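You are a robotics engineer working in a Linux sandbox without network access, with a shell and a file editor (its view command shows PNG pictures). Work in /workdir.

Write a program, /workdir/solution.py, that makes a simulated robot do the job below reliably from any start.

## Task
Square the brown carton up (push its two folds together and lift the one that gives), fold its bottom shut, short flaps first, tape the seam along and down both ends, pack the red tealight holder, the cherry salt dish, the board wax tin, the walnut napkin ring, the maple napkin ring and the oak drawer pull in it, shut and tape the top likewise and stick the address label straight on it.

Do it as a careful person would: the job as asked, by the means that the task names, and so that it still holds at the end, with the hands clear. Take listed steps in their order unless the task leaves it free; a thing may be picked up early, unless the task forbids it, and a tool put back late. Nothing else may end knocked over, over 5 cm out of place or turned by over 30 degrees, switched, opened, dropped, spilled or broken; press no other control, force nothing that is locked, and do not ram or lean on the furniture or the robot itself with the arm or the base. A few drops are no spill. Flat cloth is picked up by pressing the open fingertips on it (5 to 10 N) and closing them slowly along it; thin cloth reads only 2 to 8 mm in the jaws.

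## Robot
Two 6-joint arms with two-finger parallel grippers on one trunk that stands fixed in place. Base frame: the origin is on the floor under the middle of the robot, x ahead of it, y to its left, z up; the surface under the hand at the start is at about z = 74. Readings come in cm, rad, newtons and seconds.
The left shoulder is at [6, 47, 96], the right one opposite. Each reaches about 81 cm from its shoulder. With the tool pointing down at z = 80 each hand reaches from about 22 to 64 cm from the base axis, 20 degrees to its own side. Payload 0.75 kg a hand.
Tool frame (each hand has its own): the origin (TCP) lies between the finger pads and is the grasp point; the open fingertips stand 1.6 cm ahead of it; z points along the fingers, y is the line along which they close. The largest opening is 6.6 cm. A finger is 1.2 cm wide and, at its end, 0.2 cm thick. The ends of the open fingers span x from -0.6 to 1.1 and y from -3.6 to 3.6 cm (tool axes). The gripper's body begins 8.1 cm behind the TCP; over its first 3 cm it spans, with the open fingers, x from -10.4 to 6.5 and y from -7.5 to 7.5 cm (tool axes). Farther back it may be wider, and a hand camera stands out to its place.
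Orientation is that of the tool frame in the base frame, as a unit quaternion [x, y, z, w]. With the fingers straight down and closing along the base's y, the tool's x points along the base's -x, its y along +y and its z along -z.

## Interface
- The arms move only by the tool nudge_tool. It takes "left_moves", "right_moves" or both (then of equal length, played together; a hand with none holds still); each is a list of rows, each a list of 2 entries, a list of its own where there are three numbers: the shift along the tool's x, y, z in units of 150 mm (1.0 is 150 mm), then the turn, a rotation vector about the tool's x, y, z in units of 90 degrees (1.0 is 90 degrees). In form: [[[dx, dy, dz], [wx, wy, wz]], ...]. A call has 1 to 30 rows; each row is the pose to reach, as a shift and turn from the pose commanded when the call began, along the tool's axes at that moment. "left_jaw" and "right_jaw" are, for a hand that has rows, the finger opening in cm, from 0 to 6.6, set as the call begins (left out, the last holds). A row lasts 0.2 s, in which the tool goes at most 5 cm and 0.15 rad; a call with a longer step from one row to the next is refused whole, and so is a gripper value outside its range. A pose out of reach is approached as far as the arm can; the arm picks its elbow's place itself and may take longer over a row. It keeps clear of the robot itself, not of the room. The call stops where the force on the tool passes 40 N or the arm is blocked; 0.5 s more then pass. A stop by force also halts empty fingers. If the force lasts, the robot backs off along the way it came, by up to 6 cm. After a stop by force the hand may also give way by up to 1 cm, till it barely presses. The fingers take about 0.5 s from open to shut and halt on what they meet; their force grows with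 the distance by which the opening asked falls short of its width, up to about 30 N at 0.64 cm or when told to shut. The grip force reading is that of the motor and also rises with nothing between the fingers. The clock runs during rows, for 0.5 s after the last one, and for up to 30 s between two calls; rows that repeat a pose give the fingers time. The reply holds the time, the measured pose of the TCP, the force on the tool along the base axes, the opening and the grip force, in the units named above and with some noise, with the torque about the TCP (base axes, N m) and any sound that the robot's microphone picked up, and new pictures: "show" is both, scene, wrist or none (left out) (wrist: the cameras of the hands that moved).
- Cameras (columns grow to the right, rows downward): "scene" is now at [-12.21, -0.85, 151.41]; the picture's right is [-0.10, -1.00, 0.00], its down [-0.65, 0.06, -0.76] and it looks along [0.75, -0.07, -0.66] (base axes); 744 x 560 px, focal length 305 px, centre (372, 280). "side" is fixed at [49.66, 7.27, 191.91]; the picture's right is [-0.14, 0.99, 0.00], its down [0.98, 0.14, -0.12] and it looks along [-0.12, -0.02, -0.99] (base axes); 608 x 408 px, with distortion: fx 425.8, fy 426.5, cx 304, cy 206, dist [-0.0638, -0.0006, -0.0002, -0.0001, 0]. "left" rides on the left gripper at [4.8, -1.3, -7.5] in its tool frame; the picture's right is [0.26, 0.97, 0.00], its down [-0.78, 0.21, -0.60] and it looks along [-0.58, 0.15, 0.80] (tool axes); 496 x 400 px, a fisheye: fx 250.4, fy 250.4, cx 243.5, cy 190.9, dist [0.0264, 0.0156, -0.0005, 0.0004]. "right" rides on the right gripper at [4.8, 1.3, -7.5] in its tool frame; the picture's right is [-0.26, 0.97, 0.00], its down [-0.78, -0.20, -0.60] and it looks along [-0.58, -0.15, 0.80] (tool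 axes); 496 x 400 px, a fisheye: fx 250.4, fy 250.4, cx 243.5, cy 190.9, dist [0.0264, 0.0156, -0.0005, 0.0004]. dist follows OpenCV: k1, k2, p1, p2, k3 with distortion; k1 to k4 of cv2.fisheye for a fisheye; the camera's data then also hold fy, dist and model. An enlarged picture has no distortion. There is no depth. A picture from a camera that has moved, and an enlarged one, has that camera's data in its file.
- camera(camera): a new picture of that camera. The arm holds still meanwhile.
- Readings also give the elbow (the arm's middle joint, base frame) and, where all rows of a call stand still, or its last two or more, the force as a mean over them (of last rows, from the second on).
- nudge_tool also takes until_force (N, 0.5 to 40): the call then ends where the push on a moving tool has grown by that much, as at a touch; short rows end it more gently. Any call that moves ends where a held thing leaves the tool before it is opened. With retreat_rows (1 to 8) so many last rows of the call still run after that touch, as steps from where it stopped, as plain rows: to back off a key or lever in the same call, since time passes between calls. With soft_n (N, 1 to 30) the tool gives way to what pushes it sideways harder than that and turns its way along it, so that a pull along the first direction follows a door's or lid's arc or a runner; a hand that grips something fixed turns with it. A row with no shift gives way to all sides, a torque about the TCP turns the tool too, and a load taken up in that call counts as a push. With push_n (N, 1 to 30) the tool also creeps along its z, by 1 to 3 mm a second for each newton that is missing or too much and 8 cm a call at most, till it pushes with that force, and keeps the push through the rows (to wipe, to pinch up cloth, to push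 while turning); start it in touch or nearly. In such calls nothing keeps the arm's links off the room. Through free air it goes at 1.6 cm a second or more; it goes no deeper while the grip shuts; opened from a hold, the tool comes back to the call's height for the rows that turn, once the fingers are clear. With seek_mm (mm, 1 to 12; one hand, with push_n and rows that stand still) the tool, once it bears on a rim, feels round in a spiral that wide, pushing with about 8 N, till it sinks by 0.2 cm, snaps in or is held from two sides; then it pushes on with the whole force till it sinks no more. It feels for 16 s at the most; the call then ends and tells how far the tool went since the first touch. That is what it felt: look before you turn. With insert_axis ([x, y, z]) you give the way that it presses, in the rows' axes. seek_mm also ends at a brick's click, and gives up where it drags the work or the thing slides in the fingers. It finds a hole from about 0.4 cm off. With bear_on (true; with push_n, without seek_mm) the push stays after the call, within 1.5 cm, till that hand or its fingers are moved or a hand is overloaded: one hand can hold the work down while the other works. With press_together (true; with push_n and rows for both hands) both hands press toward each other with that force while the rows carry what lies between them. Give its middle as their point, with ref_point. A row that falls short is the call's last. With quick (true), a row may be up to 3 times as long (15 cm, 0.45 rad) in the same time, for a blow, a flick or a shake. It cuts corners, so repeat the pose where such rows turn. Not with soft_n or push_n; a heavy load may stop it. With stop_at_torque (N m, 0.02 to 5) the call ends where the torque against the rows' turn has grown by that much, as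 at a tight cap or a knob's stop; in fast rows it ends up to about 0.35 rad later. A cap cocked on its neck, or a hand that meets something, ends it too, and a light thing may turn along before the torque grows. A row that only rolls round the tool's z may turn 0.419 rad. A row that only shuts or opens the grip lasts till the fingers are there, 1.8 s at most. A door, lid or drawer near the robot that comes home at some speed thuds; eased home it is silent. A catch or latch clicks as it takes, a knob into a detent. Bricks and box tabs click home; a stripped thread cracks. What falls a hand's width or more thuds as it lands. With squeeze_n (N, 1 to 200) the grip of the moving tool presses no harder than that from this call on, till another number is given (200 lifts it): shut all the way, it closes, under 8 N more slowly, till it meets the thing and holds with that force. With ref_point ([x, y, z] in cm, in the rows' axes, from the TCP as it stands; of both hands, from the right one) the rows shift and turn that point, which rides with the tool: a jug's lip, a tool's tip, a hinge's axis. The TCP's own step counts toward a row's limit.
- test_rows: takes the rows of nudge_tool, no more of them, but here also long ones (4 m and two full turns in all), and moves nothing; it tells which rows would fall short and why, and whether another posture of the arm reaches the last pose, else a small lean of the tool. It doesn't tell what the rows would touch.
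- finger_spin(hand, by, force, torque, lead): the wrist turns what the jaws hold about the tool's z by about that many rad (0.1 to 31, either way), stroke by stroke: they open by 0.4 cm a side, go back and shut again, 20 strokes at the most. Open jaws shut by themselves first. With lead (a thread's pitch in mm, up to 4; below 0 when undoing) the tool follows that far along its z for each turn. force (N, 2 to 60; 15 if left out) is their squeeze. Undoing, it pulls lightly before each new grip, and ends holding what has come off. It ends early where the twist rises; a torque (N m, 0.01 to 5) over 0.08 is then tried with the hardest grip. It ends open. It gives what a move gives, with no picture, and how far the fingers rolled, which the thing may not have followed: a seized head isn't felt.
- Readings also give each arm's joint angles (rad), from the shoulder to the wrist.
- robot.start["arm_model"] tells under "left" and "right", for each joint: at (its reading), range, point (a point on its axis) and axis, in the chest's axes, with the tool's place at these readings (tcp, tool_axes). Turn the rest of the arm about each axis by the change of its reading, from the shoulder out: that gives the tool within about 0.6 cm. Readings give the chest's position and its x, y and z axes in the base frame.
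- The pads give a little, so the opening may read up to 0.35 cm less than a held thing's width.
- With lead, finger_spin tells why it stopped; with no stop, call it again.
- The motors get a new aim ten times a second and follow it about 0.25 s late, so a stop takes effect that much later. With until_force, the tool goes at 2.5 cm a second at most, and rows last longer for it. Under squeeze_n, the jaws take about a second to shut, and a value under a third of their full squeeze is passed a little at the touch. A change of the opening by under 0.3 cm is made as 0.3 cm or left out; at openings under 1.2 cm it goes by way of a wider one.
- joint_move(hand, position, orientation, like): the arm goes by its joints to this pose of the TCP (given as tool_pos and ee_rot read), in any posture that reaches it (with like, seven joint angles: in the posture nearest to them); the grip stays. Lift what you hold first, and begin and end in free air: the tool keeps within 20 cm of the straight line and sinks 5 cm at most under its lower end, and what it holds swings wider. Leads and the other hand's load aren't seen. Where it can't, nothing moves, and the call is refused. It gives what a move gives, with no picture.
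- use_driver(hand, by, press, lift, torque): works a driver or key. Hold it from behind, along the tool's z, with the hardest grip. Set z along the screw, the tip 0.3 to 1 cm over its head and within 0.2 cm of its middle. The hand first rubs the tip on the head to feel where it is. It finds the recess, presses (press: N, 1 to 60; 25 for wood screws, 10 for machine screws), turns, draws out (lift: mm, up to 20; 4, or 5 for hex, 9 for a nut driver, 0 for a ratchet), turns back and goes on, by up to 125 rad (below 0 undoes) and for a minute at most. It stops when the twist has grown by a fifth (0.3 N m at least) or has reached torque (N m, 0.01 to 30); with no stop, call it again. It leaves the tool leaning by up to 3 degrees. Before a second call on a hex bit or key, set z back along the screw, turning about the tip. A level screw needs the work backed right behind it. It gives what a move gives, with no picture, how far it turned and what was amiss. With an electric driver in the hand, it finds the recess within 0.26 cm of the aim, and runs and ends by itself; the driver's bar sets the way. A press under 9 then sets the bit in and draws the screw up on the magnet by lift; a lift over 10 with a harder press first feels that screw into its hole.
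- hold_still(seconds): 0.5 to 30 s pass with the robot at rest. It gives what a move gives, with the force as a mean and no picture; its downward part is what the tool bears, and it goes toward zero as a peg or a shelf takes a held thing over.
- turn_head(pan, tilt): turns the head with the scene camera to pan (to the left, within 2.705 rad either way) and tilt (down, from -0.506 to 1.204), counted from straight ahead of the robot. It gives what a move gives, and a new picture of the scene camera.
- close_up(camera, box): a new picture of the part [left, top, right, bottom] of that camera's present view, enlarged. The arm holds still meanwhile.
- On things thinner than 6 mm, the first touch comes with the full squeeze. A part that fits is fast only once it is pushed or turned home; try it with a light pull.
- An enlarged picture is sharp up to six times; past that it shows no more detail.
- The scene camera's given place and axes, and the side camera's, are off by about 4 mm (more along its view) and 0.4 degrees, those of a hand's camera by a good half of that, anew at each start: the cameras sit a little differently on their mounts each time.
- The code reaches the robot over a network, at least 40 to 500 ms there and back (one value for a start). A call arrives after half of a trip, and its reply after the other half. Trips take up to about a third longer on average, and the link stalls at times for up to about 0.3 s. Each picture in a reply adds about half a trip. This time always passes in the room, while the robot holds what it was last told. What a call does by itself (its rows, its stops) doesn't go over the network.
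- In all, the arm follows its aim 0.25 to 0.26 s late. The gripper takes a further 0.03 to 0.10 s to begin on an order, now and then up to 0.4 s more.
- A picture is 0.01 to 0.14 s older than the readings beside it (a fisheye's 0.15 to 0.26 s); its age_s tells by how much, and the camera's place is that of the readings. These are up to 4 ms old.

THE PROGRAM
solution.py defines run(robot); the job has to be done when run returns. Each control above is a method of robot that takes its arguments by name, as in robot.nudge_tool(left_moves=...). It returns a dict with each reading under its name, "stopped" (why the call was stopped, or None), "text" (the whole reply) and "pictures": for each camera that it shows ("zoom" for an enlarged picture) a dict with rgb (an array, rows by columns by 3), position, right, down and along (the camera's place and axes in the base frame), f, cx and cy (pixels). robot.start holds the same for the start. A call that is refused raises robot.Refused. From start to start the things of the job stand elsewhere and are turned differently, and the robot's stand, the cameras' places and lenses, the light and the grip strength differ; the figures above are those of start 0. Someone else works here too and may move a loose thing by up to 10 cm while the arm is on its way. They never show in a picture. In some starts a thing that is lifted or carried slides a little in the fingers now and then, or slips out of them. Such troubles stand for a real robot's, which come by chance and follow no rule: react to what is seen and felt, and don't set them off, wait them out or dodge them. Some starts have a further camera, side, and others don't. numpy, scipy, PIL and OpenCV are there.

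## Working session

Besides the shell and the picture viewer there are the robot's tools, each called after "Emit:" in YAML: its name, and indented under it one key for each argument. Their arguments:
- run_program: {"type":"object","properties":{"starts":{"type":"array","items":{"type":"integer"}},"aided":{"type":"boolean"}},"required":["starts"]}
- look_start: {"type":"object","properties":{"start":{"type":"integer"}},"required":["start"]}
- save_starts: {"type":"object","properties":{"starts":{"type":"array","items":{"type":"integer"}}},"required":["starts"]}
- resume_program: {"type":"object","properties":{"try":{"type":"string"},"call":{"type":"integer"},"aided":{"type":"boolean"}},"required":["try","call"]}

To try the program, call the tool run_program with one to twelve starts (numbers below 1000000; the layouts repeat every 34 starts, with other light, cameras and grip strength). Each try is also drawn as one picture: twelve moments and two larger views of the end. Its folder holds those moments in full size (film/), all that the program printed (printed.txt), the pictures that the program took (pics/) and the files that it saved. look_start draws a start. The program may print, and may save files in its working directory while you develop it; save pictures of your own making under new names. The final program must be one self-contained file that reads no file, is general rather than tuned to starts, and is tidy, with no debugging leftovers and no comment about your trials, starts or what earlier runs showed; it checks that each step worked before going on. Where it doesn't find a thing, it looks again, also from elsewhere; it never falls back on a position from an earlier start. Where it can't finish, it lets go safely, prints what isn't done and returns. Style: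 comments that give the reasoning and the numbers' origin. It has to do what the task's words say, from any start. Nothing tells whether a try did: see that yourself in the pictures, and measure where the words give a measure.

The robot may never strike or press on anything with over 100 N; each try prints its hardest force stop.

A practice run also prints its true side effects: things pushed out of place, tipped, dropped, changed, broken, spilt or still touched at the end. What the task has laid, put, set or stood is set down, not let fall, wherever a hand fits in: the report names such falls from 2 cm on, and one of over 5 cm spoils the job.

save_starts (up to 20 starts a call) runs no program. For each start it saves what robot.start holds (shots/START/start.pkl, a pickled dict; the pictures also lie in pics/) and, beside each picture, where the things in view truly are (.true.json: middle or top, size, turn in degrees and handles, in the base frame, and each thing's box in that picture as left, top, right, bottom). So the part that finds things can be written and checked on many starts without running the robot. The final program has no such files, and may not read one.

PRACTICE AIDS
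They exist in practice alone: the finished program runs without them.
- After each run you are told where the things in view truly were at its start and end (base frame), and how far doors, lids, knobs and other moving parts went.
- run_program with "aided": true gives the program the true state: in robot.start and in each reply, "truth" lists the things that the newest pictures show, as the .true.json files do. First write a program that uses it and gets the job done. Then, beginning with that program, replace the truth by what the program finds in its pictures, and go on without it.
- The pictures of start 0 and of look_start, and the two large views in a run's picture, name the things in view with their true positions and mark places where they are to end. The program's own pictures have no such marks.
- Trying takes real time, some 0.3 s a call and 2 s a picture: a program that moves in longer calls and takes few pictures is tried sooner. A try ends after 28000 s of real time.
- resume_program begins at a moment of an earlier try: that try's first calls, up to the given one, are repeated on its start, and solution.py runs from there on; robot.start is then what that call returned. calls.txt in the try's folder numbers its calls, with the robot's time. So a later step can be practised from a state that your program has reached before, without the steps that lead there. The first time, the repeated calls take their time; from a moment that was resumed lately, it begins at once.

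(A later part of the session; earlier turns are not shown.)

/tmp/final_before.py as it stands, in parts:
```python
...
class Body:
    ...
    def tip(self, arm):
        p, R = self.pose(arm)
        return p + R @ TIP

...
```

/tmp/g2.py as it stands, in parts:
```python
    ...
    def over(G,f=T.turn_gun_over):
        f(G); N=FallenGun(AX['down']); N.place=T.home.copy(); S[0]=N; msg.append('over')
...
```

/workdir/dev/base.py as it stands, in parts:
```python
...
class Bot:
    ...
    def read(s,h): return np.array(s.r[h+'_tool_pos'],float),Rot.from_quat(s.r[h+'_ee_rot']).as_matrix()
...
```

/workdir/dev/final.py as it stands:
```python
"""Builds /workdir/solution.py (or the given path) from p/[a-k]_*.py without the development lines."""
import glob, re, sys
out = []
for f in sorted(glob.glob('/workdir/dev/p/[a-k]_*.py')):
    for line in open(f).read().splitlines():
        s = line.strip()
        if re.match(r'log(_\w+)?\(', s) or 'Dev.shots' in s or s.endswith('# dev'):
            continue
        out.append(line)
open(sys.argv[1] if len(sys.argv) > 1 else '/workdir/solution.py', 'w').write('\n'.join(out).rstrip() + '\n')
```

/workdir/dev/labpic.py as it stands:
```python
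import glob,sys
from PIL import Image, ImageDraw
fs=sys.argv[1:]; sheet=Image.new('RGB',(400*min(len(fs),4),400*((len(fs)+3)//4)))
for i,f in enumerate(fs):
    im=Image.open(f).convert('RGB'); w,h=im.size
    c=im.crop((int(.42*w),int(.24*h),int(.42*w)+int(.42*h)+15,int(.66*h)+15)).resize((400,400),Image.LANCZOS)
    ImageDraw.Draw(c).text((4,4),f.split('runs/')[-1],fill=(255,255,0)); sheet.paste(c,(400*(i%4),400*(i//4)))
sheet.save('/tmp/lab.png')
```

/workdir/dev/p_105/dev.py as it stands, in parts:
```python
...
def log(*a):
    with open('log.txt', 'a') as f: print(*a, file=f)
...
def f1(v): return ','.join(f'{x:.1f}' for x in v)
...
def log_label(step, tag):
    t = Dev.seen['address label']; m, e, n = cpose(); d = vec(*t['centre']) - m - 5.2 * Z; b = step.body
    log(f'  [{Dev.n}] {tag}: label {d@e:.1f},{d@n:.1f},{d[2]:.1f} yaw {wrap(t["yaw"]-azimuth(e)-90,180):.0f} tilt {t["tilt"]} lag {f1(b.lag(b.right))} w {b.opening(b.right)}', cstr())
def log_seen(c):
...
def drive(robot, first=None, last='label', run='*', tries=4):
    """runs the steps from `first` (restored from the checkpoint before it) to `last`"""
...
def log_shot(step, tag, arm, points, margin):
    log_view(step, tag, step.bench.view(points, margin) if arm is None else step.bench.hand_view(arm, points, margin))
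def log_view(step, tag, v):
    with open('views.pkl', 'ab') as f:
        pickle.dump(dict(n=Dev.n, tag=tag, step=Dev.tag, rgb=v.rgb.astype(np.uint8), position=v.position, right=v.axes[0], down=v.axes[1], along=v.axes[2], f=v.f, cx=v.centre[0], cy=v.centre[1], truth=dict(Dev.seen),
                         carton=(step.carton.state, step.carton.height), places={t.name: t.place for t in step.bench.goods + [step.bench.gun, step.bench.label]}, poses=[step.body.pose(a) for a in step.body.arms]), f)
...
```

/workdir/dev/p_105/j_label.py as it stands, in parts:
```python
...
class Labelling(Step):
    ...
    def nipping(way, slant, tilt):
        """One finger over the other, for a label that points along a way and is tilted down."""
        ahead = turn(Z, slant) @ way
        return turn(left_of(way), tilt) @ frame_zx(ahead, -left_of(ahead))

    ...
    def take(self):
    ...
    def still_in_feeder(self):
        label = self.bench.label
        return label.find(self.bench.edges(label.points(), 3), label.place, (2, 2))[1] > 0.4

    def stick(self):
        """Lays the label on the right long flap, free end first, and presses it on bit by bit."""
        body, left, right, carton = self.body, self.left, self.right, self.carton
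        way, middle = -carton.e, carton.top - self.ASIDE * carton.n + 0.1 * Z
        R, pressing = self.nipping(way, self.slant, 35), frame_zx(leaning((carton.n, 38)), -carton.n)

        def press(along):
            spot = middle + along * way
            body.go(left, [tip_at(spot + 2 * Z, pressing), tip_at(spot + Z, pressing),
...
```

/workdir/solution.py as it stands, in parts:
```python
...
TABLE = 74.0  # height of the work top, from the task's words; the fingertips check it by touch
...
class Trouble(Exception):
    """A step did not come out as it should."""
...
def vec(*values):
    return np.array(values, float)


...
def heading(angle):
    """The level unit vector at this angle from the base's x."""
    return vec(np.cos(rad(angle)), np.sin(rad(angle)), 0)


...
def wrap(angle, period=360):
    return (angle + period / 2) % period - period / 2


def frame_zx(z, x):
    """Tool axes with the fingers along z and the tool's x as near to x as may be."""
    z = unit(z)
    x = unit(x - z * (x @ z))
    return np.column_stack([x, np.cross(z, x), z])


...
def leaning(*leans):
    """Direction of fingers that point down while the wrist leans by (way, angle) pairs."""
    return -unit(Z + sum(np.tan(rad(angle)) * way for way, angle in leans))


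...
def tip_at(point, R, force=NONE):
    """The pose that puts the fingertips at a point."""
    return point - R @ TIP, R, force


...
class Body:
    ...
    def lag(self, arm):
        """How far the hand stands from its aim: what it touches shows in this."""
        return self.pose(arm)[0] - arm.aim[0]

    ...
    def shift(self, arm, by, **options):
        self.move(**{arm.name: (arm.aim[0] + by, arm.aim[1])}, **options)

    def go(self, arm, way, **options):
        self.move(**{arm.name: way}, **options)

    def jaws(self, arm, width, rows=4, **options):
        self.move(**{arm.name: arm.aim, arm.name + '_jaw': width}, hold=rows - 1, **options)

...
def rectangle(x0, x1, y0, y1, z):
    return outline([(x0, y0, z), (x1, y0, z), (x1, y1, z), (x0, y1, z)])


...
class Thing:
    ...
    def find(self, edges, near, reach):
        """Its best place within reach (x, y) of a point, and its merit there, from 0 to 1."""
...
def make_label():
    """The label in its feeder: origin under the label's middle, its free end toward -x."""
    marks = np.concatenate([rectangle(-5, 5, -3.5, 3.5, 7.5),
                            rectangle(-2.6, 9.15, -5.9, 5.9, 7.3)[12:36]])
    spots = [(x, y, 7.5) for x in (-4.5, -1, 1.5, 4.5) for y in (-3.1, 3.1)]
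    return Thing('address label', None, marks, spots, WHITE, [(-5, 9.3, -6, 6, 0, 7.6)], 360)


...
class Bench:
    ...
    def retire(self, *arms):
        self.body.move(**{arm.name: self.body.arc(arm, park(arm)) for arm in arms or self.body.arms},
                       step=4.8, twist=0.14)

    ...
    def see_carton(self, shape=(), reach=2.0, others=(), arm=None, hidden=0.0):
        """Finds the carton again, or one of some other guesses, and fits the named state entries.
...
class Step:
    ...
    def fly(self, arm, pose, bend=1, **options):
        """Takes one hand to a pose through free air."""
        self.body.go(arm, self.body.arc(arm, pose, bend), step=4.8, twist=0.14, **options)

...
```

View /tmp/lab.png

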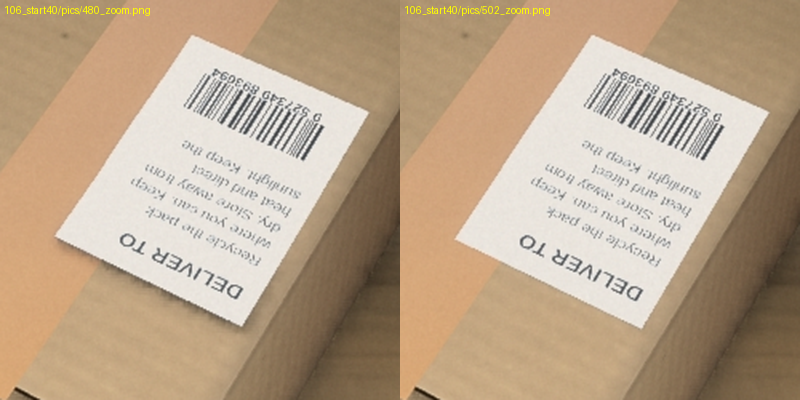

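```bash
cd /workdir/dev/p; python3 - <<'EOF'
f='j_label.py'; s=open(f).read()
a=s.index("    def stick(self):")
s=s[:a]+'''    def over(self, spot, up, force=0):
        """The left fingertips over a spot on the carton, leaning out of the right hand's way."""
        n = self.carton.n
        return tip_at(spot + (up + 0.1) * Z, frame_zx(leaning((n, 38)), -n), force * Z)

    def dab(self, spots, first=False, last=False):
        """Presses the spots one by one, since a wipe would drag the light carton along.

        The hand comes from its place for the first spots, and goes back after the last ones.
        """
        body, left, n = self.body, self.left, self.carton.n
        if first:
            self.fly(left, self.over(spots[0] + 2 * n, 7), left_jaw=0)
        for spot in spots:
            if left.aim[2].any():
                body.shift(left, 2 * Z, step=1)
            body.go(left, [self.over(spot, 2), self.over(spot, 1), self.over(spot, 0, 8)], step=1)
        if last:
            body.shift(left, 2 * Z, step=1)
            body.shift(left, 12 * Z + 12 * n)
            self.bench.retire(left)

    def stick(self):
        """Lays the label on the right long flap, free end first, and tacks it down."""
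        body, right, carton = self.body, self.right, self.carton
        way, middle = -carton.e, carton.top - self.ASIDE * carton.n
        R = self.nipping(way, self.slant, 35)

        def holding(along, up, aside=0):
            return tip_at(middle + along * way + (up + 0.1) * Z - aside * carton.n, R)

        self.fly(right, holding(-1.5, 19, 18))
        body.go(right, holding(-1.5, 11), step=3, twist=0.1)
        log_shot(self, 'label above', None, body.tip(right) + 4 * way, 7)
        log_label(self, 'above')
        body.go(right, [holding(*spot) for spot in (
            (-1.5, 7), (-1.8, 5.5), (-2.6, 3.5), (-3.3, 1.8), (-3.5, 1.2))], step=1)
        log_label(self, 'laid')
        self.dab([middle + along * way for along in (3.5, 1)], first=True)
        body.jaws(right, 0.8, rows=5)
        self.held = False
        body.go(right, [holding(-6, 1.5), holding(-7, 6)], step=0.7)
        body.shift(right, 6 * Z - 8 * carton.n)
        self.bench.retire(right)
        self.dab([middle + along * way for along in (-1.5, -4)], last=True)
        log_label(self, 'stuck')

    def on_carton(self):
        """The label's place on the carton, or None if it isn't there."""
        edges = self.bench.see_carton(arm=self.left)
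        carton, label = self.carton, make_label()
        label.marks, label.spots = rectangle(-5, 5, -3.5, 3.5, 0), label.spots * vec(1, 1, 0)
        label.period, label.foot = 180, carton.top[2] - TABLE
        place, merit = label.find(edges, carton.top - self.ASIDE * carton.n, (5, 5))
        log('  label', place.round(1), f'{merit:.2f} off {wrap(place[2] - carton.yaw, 180):.1f}'); log_view(self, 'label stuck', edges.view)
        return place if merit > 0.4 else None

    def inspect(self):
        """The middle of the label on the carton, and by how much it is turned from the seam."""
        place = self.on_carton()
        if place is None:
            raise Trouble("the label isn't on the carton")
        return vec(*place[:2], self.carton.top[2]), wrap(place[2] - self.carton.yaw, 180)

    def smooth(self):
        """Glue takes only near where it is pressed: so press all along, to 0.5 cm from each end."""
        middle, askew = self.inspect()
        way = heading(self.carton.yaw + askew)
        self.dab([middle + along * way for along in np.linspace(-4.5, 4.5, 9)], first=True, last=True)
        log_label(self, 'smoothed')

    def run(self):
        # An earlier attempt may have left the label in the fingers, or on the carton.
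        if not self.held and (self.slant is None or self.on_carton() is None):
            self.take()
        if self.held:
            if self.still_in_feeder():
                self.held = False
                raise Trouble("the label hasn't come off its backing")
            self.stick()
        self.smooth()
        askew = self.inspect()[1]
        if abs(askew) > 5:
            print(f'The label is {abs(askew):.0f} degrees askew.')
'''
open(f,'w').write(s)
f='dev.py'; s=open(f).read()
s=s.replace('''tilt {t["tilt"]} lag {f1(b.lag(b.right))} w''','''tilt {t["tilt"]} z {t["foot_top_z"]} lag {f1(b.lag(b.right))} w''');open(f,'w').write(s)
EOF
cat > x12.py <<'EOF'
def run(robot): drive(robot, 'label', 'label', '104')
EOF
./mk [a-k]_*.py dev.py x12.py; python3 -m py_compile /workdir/solution.py
```

```text
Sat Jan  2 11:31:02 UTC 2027
```

Emit:
resume_program:
  try: "104_start40"
  call: 394
  aided: true

```text
start 40: the program ran to its end; ended at 971 s after 52 calls; force stops 0; side effects: none; picture: runs/107_start40/film.png
truly, at the start (base frame, cm): brown carton middle [43.6, 8.5, 74.2], turned -82.0 degrees; red tealight holder middle [29.4, 48.3, 76.9], turned 10.0 degrees; brown carton inside top [39.2, 7.9, 82.3], turned -82.0 degrees; cherry salt dish middle [41.3, 32.8, 76.7], turned 10.0 degrees; board wax tin middle [38.1, 49.9, 76.3], turned 10.0 degrees; walnut napkin ring middle [32.6, 31.2, 76.7], turned 10.0 degrees; maple napkin ring middle [39.7, 41.3, 76.7], turned 10.0 degrees; oak drawer pull middle [31.0, 39.7, 76.9], turned 10.0 degrees; address label middle [49.2, -48.1, 81.5], turned -87.0 degrees; order board middle [35.4, 40.5, 74.6], turned 10.0 degrees; brown carton front bottom flap middle [34.6, 7.2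, 74.2], turned to 0.0 degrees (shut 90.0, open 0.0); brown carton left bottom flap middle [34.6, 10.3, 74.8], turned to 0.0 degrees (shut 90.0, open 0.0); brown carton back bottom flap middle [36.7, -8.6, 75.1], turned to 0.0 degrees (shut 90.0, open 0.0); brown carton left wall middle [43.2, 11.4, 74.8], turned to 2.0 degrees (shut 90.0, open 0.0); brown carton back wall middle [45.8, -7.4, 75.1], turned to 178.0 degrees (shut 90.0, open 0.0); brown carton left top flap middle [51.9, 12.6, 74.8], turned to 0.0 degrees (shut 90.0, open 0.0)
truly, at the end (base frame, cm): brown carton middle [31.5, -8.4, 79.2], turned 149.0 degrees; address label middle [33.3, -4.5, 84.5], turned 60.0 degrees; order board middle [35.4, 40.5, 74.6], turned 10.0 degrees; red tape gun middle [45.0, -29.7, 76.9], turned -11.0 degrees; label feeder middle [52.5, -47.9, 77.7], turned -87.0 degrees; brown carton front top flap middle [33.6, -4.9, 84.3], turned to 90.3 degrees (shut 90.0, open 0.0)
truly, parts that move: brown carton front bottom flap turns from 90 (shut) to 0 (open) degrees: 0 at the start, 0 to 90 on the way, 90 at the end; brown carton left bottom flap turns from 90 (shut) to 0 (open) degrees: 0 at the start, 0 to 0 on the way, 0 at the end; brown carton back bottom flap turns from 90 (shut) to 0 (open) degrees: 0 at the start, 0 to 0 on the way, 0 at the end; brown carton left wall turns from 90 (shut) to 0 (open) degrees: 2 at the start, 2 to 89 on the way, 89 at the end; brown carton back wall turns from 90 (shut) to 0 (open) degrees: 178 at the start, 91 to 178 on the way, 91 at the end; brown carton left top flap turns from 90 (shut) to 0 (open) degrees: 0 at the start, 0 to 90 on the way, 90 at the end; brown carton front top flap turns from 90 (shut) to 0 (open)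 degrees: 90.2 at the start, 90.2 to 90.3 on the way, 90.3 at the end; brown carton right top flap turns from 90 (shut) to 0 (open) degrees: 90 at the start, 90 to 90 on the way, 90 at the end
The carton is packed, taped and labelled.
```

```bash
cd /workdir; tail -n 9 runs/107_start40/log.txt | cut -c1-150; python3 dev/labpic.py $(ls runs/107_start40/pics/*_zoom.png | tail -n 2)
```

```text
  [407] above: label -1.7,-4.0,8.8 yaw 1 tilt 43 z [89.9, 96.5] lag -0.4,0.2,0.3 w 0.0 C 35.5,-1.2,5.2 y-31 t90 w89
  [408] laid: label -0.5,-3.9,1.2 yaw 1 tilt 2 z [84.5, 86.7] lag -0.2,0.3,0.3 w 0.0 C 35.5,-1.2,5.2 y-31 t90 w89
  [423] stuck: label -0.4,-4.0,0.1 yaw 1 tilt 0 z [84.4, 84.5] lag -0.2,-0.1,-0.1 w 0.79 C 35.7,-1.3,5.2 y-31 t90 w89
  [424] seen 35.7,-1.6,-31.2,90.0 [90 90 90 90] fit 0.43 | C 35.7,-1.3,5.2 y-31 t90 w89 t lnan rnan f90 bnan
  label [ 33.5  -4.7 150.2] 0.84 off 1.4
  [445] smoothed: label -0.5,-3.9,0.1 yaw 1 tilt 0 z [84.4, 84.5] lag -0.3,-0.2,-0.1 w 0.79 C 35.7,-1.4,5.2 y-31 t90 w89
  [446] seen 35.7,-1.6,-31.2,90.0 [90 90 90 90] fit 0.44 | C 35.7,-1.4,5.2 y-31 t90 w89 t lnan rnan f90 bnan
  label [ 33.5  -4.7 150.4] 0.84 off 1.6
== label at call 446
```

View /tmp/lab.png

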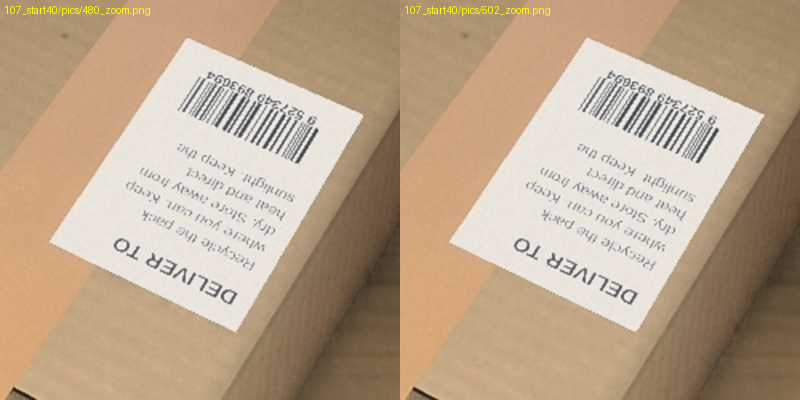

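```bash
cd /workdir/dev; OMP_NUM_THREADS=1 python3 mock4.py > /tmp/mock.txt 2>&1; grep -c '!' /tmp/mock.txt; wc -l < /tmp/mock.txt; tail -n 2 /tmp/mock.txt | cut -c1-200; cp -r p p_108; python3 final.py; python3 -m py_compile ../solution.py; awk 'length>104' ../solution.py; grep -n "open(\|truth\|pickle\|Dev\b\|log_\| log(" ../solution.py; cp ../solution.py solution_108.py
```

```text
0
23
    raise value
TypeError: cannot unpack non-iterable int object
```

```bash
cd /workdir/dev; head -n 14 /tmp/mock.txt | cut -c1-160; grep -n "Labelling" mock4.py | cut -c1-260
```

```text
multiprocessing.pool.RemoteTraceback: 
"""
Traceback (most recent call last):
  File "/workdir/dev/mock4.py", line 78, in dry
    try: f()
         ~^^
  File "<string>", line 2772, in run
  File "<string>", line 2758, in smooth
TypeError: cannot unpack non-iterable int object
"""

46:g['Edges']=Edges; Thing.traced=lambda s,*a:(s.place,1); Taping.measure_gun=lambda s:None; Taping.seam_taped=Taping.end_taped=lambda *a:True; Folding.short_flaps_down=lambda s:True; Taping.slide_home=lambda s:(s.slide_gun(s.home,2),s.bench.retire(s.right)); 
```

```bash
cd /workdir/dev; grep -o "Labelling\.[a-z_]*=lambda[^;]*" mock4.py; python3 - <<'EOF'
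import re
s=open('mock4.py').read()
s=re.sub(r"Labelling\.inspect=lambda[^;\n]*","Labelling.on_carton=lambda s:vec(*(s.carton.top-4.1*s.carton.n)[:2],s.carton.yaw+180)",s); open('mock4.py','w').write(s)
EOF
OMP_NUM_THREADS=1 python3 mock4.py > /tmp/mock.txt 2>&1; grep -c '!' /tmp/mock.txt; wc -l < /tmp/mock.txt; grep -o "label\.[a-z_]* [a-z]*=[-0-9.]*" /tmp/mock.txt | sort | uniq -c | head; cmp ../solution.py solution_108.py && echo final-in-place
```

```text
Labelling.inspect=lambda s:0
Labelling.still_in_feeder=lambda s:False
0
34
      1 label.take deck=0.7
final-in-place
```

Emit:
run_program:
  starts: [112,113,114,115,116,117,118,119,120,121,122,123]
  aided: false

```text
start 112: the program ran to its end; ended at 927 s after 424 calls; force stops 0; side effects: none; picture: runs/108_start112/film.png
truly, at the start (base frame, cm): red tealight holder middle [60.0, 30.1, 76.9], turned -144.0 degrees; brown carton inside top [41.8, 6.4, 82.3], turned -105.0 degrees; cherry salt dish middle [42.7, 39.0, 76.7], turned -144.0 degrees; board wax tin middle [52.9, 24.9, 76.3], turned -144.0 degrees; walnut napkin ring middle [49.8, 44.2, 76.7], turned -144.0 degrees; maple napkin ring middle [47.8, 31.9, 76.7], turned -144.0 degrees; oak drawer pull middle [54.9, 37.1, 76.9], turned -144.0 degrees; address label middle [45.0, -47.7, 81.5], turned -124.0 degrees; brown carton back bottom flap middle [33.1, -7.8, 75.1], turned to 0.0 degrees (shut 90.0, open 0.0); order board middle [51.4, 34.5, 74.6], turned -144.0 degrees; brown carton front bottom flap middle [37.3, 7.6, 74.2], turned to 0.0 degrees (shut 90.0, open 0.0); brown carton left bottom flap middle [38.4, 10.4, 74.8], turned to 0.0 degrees (shut 90.0, open 0.0); brown carton back wall middle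 [42.0, -10.2, 75.1], turned to 178.0 degrees (shut 90.0, open 0.0); brown carton left wall middle [46.9, 8.2, 74.8], turned to 2.0 degrees (shut 90.0, open 0.0); brown carton back top flap middle [50.8, -12.5, 75.1], turned to 0.0 degrees (shut 90.0, open 0.0); brown carton front top flap middle [54.9, 2.9, 74.2], turned to 0.0 degrees (shut 90.0, open 0.0)
truly, at the end (base frame, cm): brown carton middle [32.2, -8.4, 79.2], turned 151.0 degrees; red tealight holder middle [37.7, 3.3, 76.2], turned -115.0 degrees; brown carton inside top [36.1, -1.3, 74.8], turned 151.0 degrees; cherry salt dish middle [35.1, -5.7, 76.0], turned -142.0 degrees; board wax tin middle [31.7, 5.1, 75.9], turned -93.0 degrees; walnut napkin ring middle [45.3, -2.4, 76.2], turned -138.0 degrees; maple napkin ring middle [42.1, -8.3, 76.2], turned -134.0 degrees; oak drawer pull middle [26.7, 0.1, 76.5], turned -107.0 degrees; address label middle [34.2, -4.8, 84.5], turned 60.0 degrees; label feeder middle [47.7, -49.6, 77.7], turned -124.0 degrees; red tape gun middle [45.2, -29.2, 76.9], turned -8.0 degrees; order board middle [51.4, 34.5, 74.6], turned -144.0 degrees; brown carton front top flap middle [34.1, -4.9, 84.3], turned to 90.2 degrees (shut 90.0, open 0.0)
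truly, parts that move: brown carton back bottom flap turns from 90 (shut) to 0 (open) degrees: 0 at the start, -5.6 to 90.4 on the way, 90 at the end; brown carton front bottom flap turns from 90 (shut) to 0 (open) degrees: 0 at the start, -2.1 to 90.4 on the way, 90 at the end; brown carton left bottom flap turns from 90 (shut) to 0 (open) degrees: 0 at the start, 0 to 150 on the way, 89.7 at the end; brown carton back wall turns from 90 (shut) to 0 (open) degrees: 178 at the start, 45 to 178 on the way, 90.9 at the end; brown carton left wall turns from 90 (shut) to 0 (open) degrees: 2 at the start, 2 to 135 on the way, 89.1 at the end; brown carton back top flap turns from 90 (shut) to 0 (open) degrees: 0 at the start, -86 to 90.3 on the way, 90.2 at the end; brown carton front top flap turns from 90 (shut) to 0 (open) degrees: 0 at the start, -87.2 to 90.3 on the way, 90.2 at the end; brown carton left top flap turns from 90 (shut) to 0 (open) degrees: 0 at the start, 0 to 140.9 on the way, 90 at the end
The carton is packed, taped and labelled.

start 113: the program ran to its end; ended at 1092 s after 449 calls; force stops 0; side effects: none; picture: runs/108_start113/film.png
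truly, at the start (base frame, cm): brown carton middle [47.0, 6.0, 74.2], turned -89.0 degrees; red tealight holder middle [49.2, 26.8, 76.9], turned 123.0 degrees; brown carton inside top [42.5, 5.9, 82.3], turned -89.0 degrees; cherry salt dish middle [59.0, 43.7, 76.7], turned 123.0 degrees; board wax tin middle [44.4, 34.2, 76.3], turned 123.0 degrees; walnut napkin ring middle [63.8, 36.3, 76.7], turned 123.0 degrees; maple napkin ring middle [51.7, 38.9, 76.7], turned 123.0 degrees; oak drawer pull middle [56.5, 31.5, 76.9], turned 123.0 degrees; address label middle [43.1, -50.2, 81.5], turned -58.0 degrees; brown carton front bottom flap middle [37.9, 5.9, 74.2], turned to 0.0 degrees (shut 90.0, open 0.0); brown carton left bottom flap middle [38.2, 8.9, 74.8], turned to 0.0 degrees (shut 90.0, open 0.0); brown carton back bottom flap middle [38.1, -10.1, 75.1], turned to 0.0 degrees (shut 90.0, open 0.0); order board middle [54.1, 35.2, 74.6], turned 123.0 degrees; brown carton left wall middle [47.0, 9.0, 74.8], turned to 2.0 degrees (shut 90.0, open 0.0); brown carton back wall middle [47.2, -10.0, 75.1], turned to 178.0 degrees (shut 90.0, open 0.0); brown carton left top flap middle [55.7, 9.1, 74.8], turned to 0.0 degrees (shut 90.0, open 0.0)
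truly, at the end (base frame, cm): brown carton middle [31.7, -7.6, 79.2], turned 150.0 degrees; red tealight holder middle [37.9, 4.5, 76.2], turned 150.0 degrees; brown carton inside top [35.8, -0.6, 74.8], turned 150.0 degrees; cherry salt dish middle [34.8, -4.1, 76.0], turned 110.0 degrees; board wax tin middle [31.3, 6.1, 75.9], turned 123.0 degrees; walnut napkin ring middle [45.1, -1.8, 76.2], turned 142.0 degrees; maple napkin ring middle [41.7, -7.7, 76.2], turned 121.0 degrees; oak drawer pull middle [26.4, 1.0, 76.5], turned 177.0 degrees; address label middle [33.8, -4.0, 84.5], turned 61.0 degrees; label feeder middle [45.9, -48.4, 77.7], turned -58.0 degrees; red tape gun middle [41.3, -27.4, 76.9], turned -9.0 degrees; order board middle [54.1, 35.2, 74.6], turned 123.0 degrees
truly, parts that move: brown carton front bottom flap turns from 90 (shut) to 0 (open) degrees: 0 at the start, -3.2 to 90.4 on the way, 90 at the end; brown carton left bottom flap turns from 90 (shut) to 0 (open) degrees: 0 at the start, 0 to 150.7 on the way, 89.7 at the end; brown carton back bottom flap turns from 90 (shut) to 0 (open) degrees: 0 at the start, -4.9 to 90.5 on the way, 90 at the end; brown carton left wall turns from 90 (shut) to 0 (open) degrees: 2 at the start, 2 to 135 on the way, 89.7 at the end; brown carton back wall turns from 90 (shut) to 0 (open) degrees: 178 at the start, 45 to 178 on the way, 90.3 at the end; brown carton left top flap turns from 90 (shut) to 0 (open) degrees: 0 at the start, 0 to 140.5 on the way, 90 at the end; brown carton front top flap turns from 90 (shut) to 0 (open) degrees: 0 at the start, -88.8 to 90.4 on the way, 90.3 at the end; brown carton right bottom flap turns from 90 (shut) to 0 (open) degrees: -0 at the start, -0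 to 156 on the way, 89.7 at the end
The carton is packed, taped and labelled.

start 114: the program ran to its end; ended at 1461 s after 623 calls; force stops 0; side effects: none; picture: runs/108_start114/film.png
truly, at the start (base frame, cm): brown carton middle [47.0, -4.0, 74.2], turned -90.0 degrees; red tealight holder middle [63.2, 30.5, 76.9], turned -114.0 degrees; brown carton inside top [42.5, -4.0, 82.3], turned -90.0 degrees; cherry salt dish middle [43.8, 29.4, 76.7], turned -114.0 degrees; board wax tin middle [59.7, 22.4, 76.3], turned -114.0 degrees; walnut napkin ring middle [47.3, 37.4, 76.7], turned -114.0 degrees; maple napkin ring middle [51.7, 25.9, 76.7], turned -114.0 degrees; oak drawer pull middle [55.2, 34.0, 76.9], turned -114.0 degrees; address label middle [54.7, -56.0, 81.5], turned -90.0 degrees; brown carton front bottom flap middle [37.9, -4.0, 74.2], turned to 0.0 degrees (shut 90.0, open 0.0); brown carton left bottom flap middle [38.3, -1.0, 74.8], turned to 0.0 degrees (shut 90.0, open 0.0); brown carton back bottom flap middle [37.9, -20.0, 75.1], turned to 0.0 degrees (shut 90.0, open 0.0); brown carton left wall middle [47.0, -1.0, 74.8], turned to 2.0 degrees (shut 90.0, open 0.0); brown carton back wall middle [47.0, -20.0, 75.1], turned to 178.0 degrees (shut 90.0, open 0.0); brown carton left top flap middle [55.7, -1.0, 74.8], turned to 0.0 degrees (shut 90.0, open 0.0); brown carton front top flap middle [56.1, -4.0, 74.2], turned to 0.0 degrees (shut 90.0, open 0.0)
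truly, at the end (base frame, cm): brown carton middle [33.2, -7.4, 79.2], turned 151.0 degrees; red tealight holder middle [39.3, 4.5, 76.0], turned -117.0 degrees; brown carton inside top [37.2, -0.3, 74.8], turned 151.0 degrees; cherry salt dish middle [36.6, -3.6, 76.0], turned -105.0 degrees; board wax tin middle [32.5, 6.2, 75.9], turned 140.0 degrees; walnut napkin ring middle [46.3, -1.4, 76.2], turned -103.0 degrees; maple napkin ring middle [43.2, -7.3, 76.2], turned -133.0 degrees; oak drawer pull middle [27.7, 1.1, 76.5], turned -79.0 degrees; address label middle [34.8, -3.8, 84.5], turned 65.0 degrees; red tape gun middle [48.2, -41.9, 76.9], turned 0.0 degrees; order board middle [53.5, 29.9, 74.6], turned -114.0 degrees; label feeder middle [58.0, -56.0, 77.7], turned -90.0 degrees
truly, parts that move: brown carton front bottom flap turns from 90 (shut) to 0 (open) degrees: 0 at the start, -7.1 to 90.4 on the way, 90 at the end; brown carton left bottom flap turns from 90 (shut) to 0 (open) degrees: 0 at the start, 0 to 152.7 on the way, 89.7 at the end; brown carton back bottom flap turns from 90 (shut) to 0 (open) degrees: 0 at the start, -7.9 to 90.5 on the way, 90 at the end; brown carton left wall turns from 90 (shut) to 0 (open) degrees: 2 at the start, 2 to 135 on the way, 88.8 at the end; brown carton back wall turns from 90 (shut) to 0 (open) degrees: 178 at the start, 45 to 178 on the way, 91.2 at the end; brown carton left top flap turns from 90 (shut) to 0 (open) degrees: 0 at the start, 0 to 141.4 on the way, 90 at the end; brown carton front top flap turns from 90 (shut) to 0 (open) degrees: 0 at the start, -87.1 to 90.3 on the way, 90.3 at the end; brown carton back top flap turns from 90 (shut) to 0 (open) degrees: 0 at the start, -87.5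 to 90.3 on the way, 90.2 at the end
Trouble with shutting and taping its bottom: the tape gun doesn't sit right in the fingers.
Trouble with shutting and taping its bottom: tape is missing on the seam and the near end.
Trouble with shutting and taping its top: tape is missing on the seam and the near end.
The carton is packed, taped and labelled.

start 115: the program ran to its end; ended at 852 s after 302 calls; force stops 0; side effects: none; picture: runs/108_start115/film.png
truly, at the start (base frame, cm): brown carton middle [36.6, 7.7, 74.2], turned -88.0 degrees; red tealight holder middle [53.0, 33.0, 76.9], turned -141.0 degrees; brown carton inside top [32.2, 7.5, 82.3], turned -88.0 degrees; cherry salt dish middle [35.2, 41.0, 76.7], turned -141.0 degrees; board wax tin middle [46.1, 27.5, 76.3], turned -141.0 degrees; walnut napkin ring middle [42.1, 46.5, 76.7], turned -141.0 degrees; maple napkin ring middle [40.7, 34.2, 76.7], turned -141.0 degrees; oak drawer pull middle [47.5, 39.8, 76.9], turned -141.0 degrees; address label middle [48.2, -51.4, 81.5], turned -61.0 degrees; brown carton back wall middle [37.2, -8.3, 75.1], turned to 178.0 degrees (shut 90.0, open 0.0); brown carton back bottom flap middle [28.1, -8.6, 75.1], turned to 0.0 degrees (shut 90.0, open 0.0); brown carton left wall middle [36.5, 10.7, 74.8], turned to 2.0 degrees (shut 90.0, open 0.0); brown carton front bottom flap middle [27.5, 7.4, 74.2], turned to 0.0 degrees (shut 90.0, open 0.0); brown carton back top flap middle [46.3, -8.0, 75.1], turned to 0.0 degrees (shut 90.0, open 0.0); brown carton left bottom flap middle [27.8, 10.4, 74.8], turned to 0.0 degrees (shut 90.0, open 0.0); brown carton front top flap middle [45.7, 8.0, 74.2], turned to 0.0 degrees (shut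 90.0, open 0.0)
truly, at the end (base frame, cm): brown carton middle [28.5, -6.3, 87.1], turned -27.0 degrees; red tealight holder middle [53.0, 33.0, 76.9], turned -141.0 degrees; brown carton inside top [32.2, 1.0, 91.6], turned -27.0 degrees; cherry salt dish middle [35.2, 41.0, 76.7], turned -141.0 degrees; board wax tin middle [46.1, 27.5, 76.3], turned -141.0 degrees; walnut napkin ring middle [42.1, 46.5, 76.7], turned -141.0 degrees; maple napkin ring middle [40.7, 34.2, 76.7], turned -141.0 degrees; oak drawer pull middle [47.5, 39.8, 76.9], turned -141.0 degrees; address label middle [48.2, -51.4, 81.5], turned -61.0 degrees; order board middle [44.1, 37.0, 74.6], turned -141.0 degrees; label feeder middle [51.1, -49.8, 77.7], turned -61.0 degrees; brown carton back bottom flap middle [34.7, 5.3, 94.7], turned to 53.2 degrees (shut 90.0, open 0.0); red tape gun middle [41.2, -15.6, 76.9], turned -146.0 degrees; brown carton back wall middle [36.1, 8.2, 87.1], turned to 90.9 degrees (shut 90.0, open 0.0); brown carton left wall middle [22.3, 5.9, 87.1], turned to 89.1 degrees (shut 90.0, open 0.0); brown carton left bottom flap middle [26.0, 4.1, 91.8], turned to 90.1 degrees (shut 90.0, open 0.0)
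truly, parts that move: brown carton back wall turns from 90 (shut) to 0 (open) degrees: 178 at the start, 45 to 178 on the way, 90.9 at the end; brown carton back bottom flap turns from 90 (shut) to 0 (open) degrees: 0 at the start, -5.8 to 90.5 on the way, 53.2 at the end; brown carton left wall turns from 90 (shut) to 0 (open) degrees: 2 at the start, 2 to 135 on the way, 89.1 at the end; brown carton front bottom flap turns from 90 (shut) to 0 (open) degrees: 0 at the start, -3.6 to 90.4 on the way, 53.2 at the end; brown carton back top flap turns from 90 (shut) to 0 (open) degrees: 0 at the start, 0 to 0.7 on the way, 0.7 at the end; brown carton left bottom flap turns from 90 (shut) to 0 (open) degrees: 0 at the start, 0 to 148.5 on the way, 90.1 at the end; brown carton front top flap turns from 90 (shut) to 0 (open) degrees: 0 at the start, 0 to 1.6 on the way, 1.3 at the end; brown carton left top flap turns from 90 (shut) to 0 (open) degrees: 0 at the start, 0 to 0.1 on the way, 0.1 at the end
The tape gun has left the fingers before it was laid down.
Trouble with shutting and taping its bottom: stopped in row 8 (right hand): the held thing left the tool; the commanded pose is now the measured one.
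Trouble with shutting and taping its bottom: the fingers missed the tape gun.
Trouble with shutting and taping its bottom: the fingers missed the tape gun.
Trouble with shutting and taping its bottom: the fingers missed the tape gun.
Not done: shutting and taping its bottom; turning it over; moving it within reach; opening its top; packing the red tealight holder; packing the cherry salt dish; packing the board wax tin; packing the walnut napkin ring; packing the maple napkin ring; packing the oak drawer pull; shutting and taping its top; putting the tape gun back; sticking the label on.

start 116: the program ran to its end; ended at 1004 s after 443 calls; force stops 0; side effects: none; picture: runs/108_start116/film.png
truly, at the start (base frame, cm): brown carton middle [42.0, 11.0, 74.2], turned -90.0 degrees; red tealight holder middle [38.1, 33.2, 76.9], turned 108.0 degrees; brown carton inside top [37.5, 11.0, 82.3], turned -90.0 degrees; cherry salt dish middle [51.9, 47.0, 76.7], turned 108.0 degrees; board wax tin middle [35.4, 41.6, 76.3], turned 108.0 degrees; walnut napkin ring middle [54.6, 38.6, 76.7], turned 108.0 degrees; maple napkin ring middle [43.6, 44.3, 76.7], turned 108.0 degrees; oak drawer pull middle [46.4, 35.9, 76.9], turned 108.0 degrees; address label middle [49.7, -41.0, 81.5], turned -90.0 degrees; brown carton back bottom flap middle [32.9, -5.0, 75.1], turned to 0.0 degrees (shut 90.0, open 0.0); brown carton back wall middle [42.0, -5.0, 75.1], turned to 178.0 degrees (shut 90.0, open 0.0); brown carton front bottom flap middle [32.9, 11.0, 74.2], turned to 0.0 degrees (shut 90.0, open 0.0); order board middle [45.0, 40.1, 74.6], turned 108.0 degrees; brown carton left bottom flap middle [33.3, 14.0, 74.8], turned to 0.0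 degrees (shut 90.0, open 0.0); brown carton left wall middle [42.0, 14.0, 74.8], turned to 2.0 degrees (shut 90.0, open 0.0); brown carton back top flap middle [51.1, -5.0, 75.1], turned to 0.0 degrees (shut 90.0, open 0.0)
truly, at the end (base frame, cm): brown carton middle [32.9, -7.0, 79.2], turned 152.0 degrees; red tealight holder middle [37.8, 4.3, 76.2], turned 151.0 degrees; brown carton inside top [36.8, 0.2, 74.8], turned 152.0 degrees; cherry salt dish middle [35.7, -4.0, 76.0], turned 112.0 degrees; board wax tin middle [31.8, 6.6, 75.9], turned 110.0 degrees; walnut napkin ring middle [45.9, -0.6, 76.2], turned 104.0 degrees; maple napkin ring middle [42.9, -6.7, 76.2], turned 109.0 degrees; oak drawer pull middle [27.1, 1.3, 76.5], turned 108.0 degrees; address label middle [34.7, -3.3, 84.5], turned 63.0 degrees; order board middle [45.0, 40.1, 74.6], turned 108.0 degrees; red tape gun middle [42.9, -26.8, 76.9], turned 1.0 degrees; label feeder middle [53.0, -41.0, 77.7], turned -90.0 degrees
truly, parts that move: brown carton back bottom flap turns from 90 (shut) to 0 (open) degrees: 0 at the start, -5.3 to 90.4 on the way, 90 at the end; brown carton back wall turns from 90 (shut) to 0 (open) degrees: 178 at the start, 45 to 178 on the way, 91.2 at the end; brown carton front bottom flap turns from 90 (shut) to 0 (open) degrees: 0 at the start, 0 to 90.4 on the way, 90 at the end; brown carton left bottom flap turns from 90 (shut) to 0 (open) degrees: 0 at the start, 0 to 144.5 on the way, 89.7 at the end; brown carton left wall turns from 90 (shut) to 0 (open) degrees: 2 at the start, 2 to 135 on the way, 88.8 at the end; brown carton back top flap turns from 90 (shut) to 0 (open) degrees: 0 at the start, -86.3 to 90.3 on the way, 90.2 at the end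; brown carton left top flap turns from 90 (shut) to 0 (open) degrees: 0 at the start, 0 to 141 on the way, 90 at the end; brown carton front top flap turns from 90 (shut) to 0 (open) degrees: 0 at the start, -87.7 to 90.3 on the way, 90.3 at the end
The carton is packed, taped and labelled.

start 117: the program ran to its end; ended at 1049 s after 455 calls; force stops 0; side effects: none; picture: runs/108_start117/film.png
truly, at the start (base frame, cm): brown carton middle [40.7, -3.5, 74.2], turned -71.0 degrees; red tealight holder middle [40.6, 21.8, 76.9], turned 92.0 degrees; brown carton inside top [36.5, -5.0, 82.3], turned -71.0 degrees; cherry salt dish middle [57.6, 31.3, 76.7], turned 92.0 degrees; board wax tin middle [40.2, 30.6, 76.3], turned 92.0 degrees; walnut napkin ring middle [58.0, 22.5, 76.7], turned 92.0 degrees; maple napkin ring middle [48.9, 30.9, 76.7], turned 92.0 degrees; oak drawer pull middle [49.3, 22.1, 76.9], turned 92.0 degrees; address label middle [50.1, -60.8, 81.5], turned -73.0 degrees; brown carton left bottom flap middle [31.4, -3.5, 74.8], turned to 0.0 degrees (shut 90.0, open 0.0); brown carton front bottom flap middle [32.1, -6.5, 74.2], turned to 0.0 degrees (shut 90.0, open 0.0); brown carton left wall middle [39.7, -0.7, 74.8], turned to 2.0 degrees (shut 90.0, open 0.0); brown carton back bottom flap middle [37.3, -21.6, 75.1], turned to 0.0 degrees (shut 90.0, open 0.0); brown carton left top flap middle [48.0, 2.2, 74.8], turned to 0.0 degrees (shut 90.0, open 0.0); brown carton back wall middle [45.9, -18.6, 75.1], turned to 178.0 degrees (shut 90.0, open 0.0); brown carton front top flap middle [49.3, -0.5, 74.2], turned to 0.0 degrees (shut 90.0, open 0.0)
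truly, at the end (base frame, cm): brown carton middle [31.0, -8.2, 79.2], turned 148.0 degrees; red tealight holder middle [36.6, 2.9, 76.3], turned 148.0 degrees; brown carton inside top [35.3, -1.3, 74.8], turned 148.0 degrees; cherry salt dish middle [34.3, -5.6, 76.0], turned 89.0 degrees; board wax tin middle [31.4, 5.5, 75.9], turned 89.0 degrees; walnut napkin ring middle [44.7, -3.1, 76.2], turned 71.0 degrees; maple napkin ring middle [41.0, -8.8, 76.2], turned 105.0 degrees; oak drawer pull middle [26.2, 0.8, 76.5], turned 43.0 degrees; address label middle [33.2, -4.9, 84.5], turned 58.0 degrees; red tape gun middle [41.8, -39.3, 76.9], turned 2.0 degrees; label feeder middle [53.2, -59.8, 77.7], turned -72.0 degrees; order board middle [49.1, 26.5, 74.6], turned 92.0 degrees; brown carton front top flap middle [33.1, -4.7, 84.3], turned to 90.2 degrees (shut 90.0, open 0.0)
truly, parts that move: brown carton left bottom flap turns from 90 (shut) to 0 (open) degrees: 0 at the start, 0 to 152.5 on the way, 89.7 at the end; brown carton front bottom flap turns from 90 (shut) to 0 (open) degrees: 0 at the start, -3.8 to 90.5 on the way, 90 at the end; brown carton left wall turns from 90 (shut) to 0 (open) degrees: 2 at the start, 2 to 135 on the way, 90.8 at the end; brown carton back bottom flap turns from 90 (shut) to 0 (open) degrees: 0 at the start, -5.7 to 90.4 on the way, 90 at the end; brown carton left top flap turns from 90 (shut) to 0 (open) degrees: 0 at the start, 0 to 141.1 on the way, 90 at the end; brown carton back wall turns from 90 (shut) to 0 (open) degrees: 178 at the start, 45 to 178 on the way, 89.2 at the end; brown carton front top flap turns from 90 (shut) to 0 (open) degrees: 0 at the start, -86.6 to 90.3 on the way, 90.2 at the end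; brown carton back top flap turns from 90 (shut) to 0 (open) degrees: 0 at the start, -86.8 to 90.3 on the way, 90.2 at the end
Trouble with packing the walnut napkin ring: stopped in row 1 (left hand): the held thing left the tool; the commanded pose is now the measured one.
The carton is packed, taped and labelled.

start 118: the program ran to its end; ended at 1116 s after 443 calls; force stops 0; side effects: none; picture: runs/108_start118/film.png
truly, at the start (base frame, cm): brown carton middle [39.7, 9.1, 74.2], turned -97.0 degrees; red tealight holder middle [64.2, 29.6, 76.9], turned -167.0 degrees; brown carton inside top [35.3, 9.7, 82.3], turned -97.0 degrees; cherry salt dish middle [51.7, 44.6, 76.7], turned -167.0 degrees; board wax tin middle [55.7, 27.7, 76.3], turned -167.0 degrees; walnut napkin ring middle [60.3, 46.6, 76.7], turned -167.0 degrees; maple napkin ring middle [53.7, 36.1, 76.7], turned -167.0 degrees; oak drawer pull middle [62.3, 38.1, 76.9], turned -167.0 degrees; address label middle [45.1, -48.3, 81.5], turned -125.0 degrees; brown carton back bottom flap middle [28.7, -5.6, 75.1], turned to 0.0 degrees (shut 90.0, open 0.0); brown carton back wall middle [37.8, -6.8, 75.1], turned to 178.0 degrees (shut 90.0, open 0.0); brown carton front bottom flap middle [30.7, 10.2, 74.2], turned to 0.0 degrees (shut 90.0, open 0.0); brown carton left bottom flap middle [31.4, 13.2, 74.8], turned to 0.0 degrees (shut 90.0, open 0.0); brown carton left wall middle [40.1, 12.1, 74.8], turned to 2.0 degrees (shut 90.0, open 0.0); brown carton back top flap middle [46.8, -7.9, 75.1], turned to 0.0 degrees (shut 90.0, open 0.0); brown carton front top flap middle [48.8, 8.0, 74.2], turned to 0.0 degrees (shut 90.0, open 0.0)
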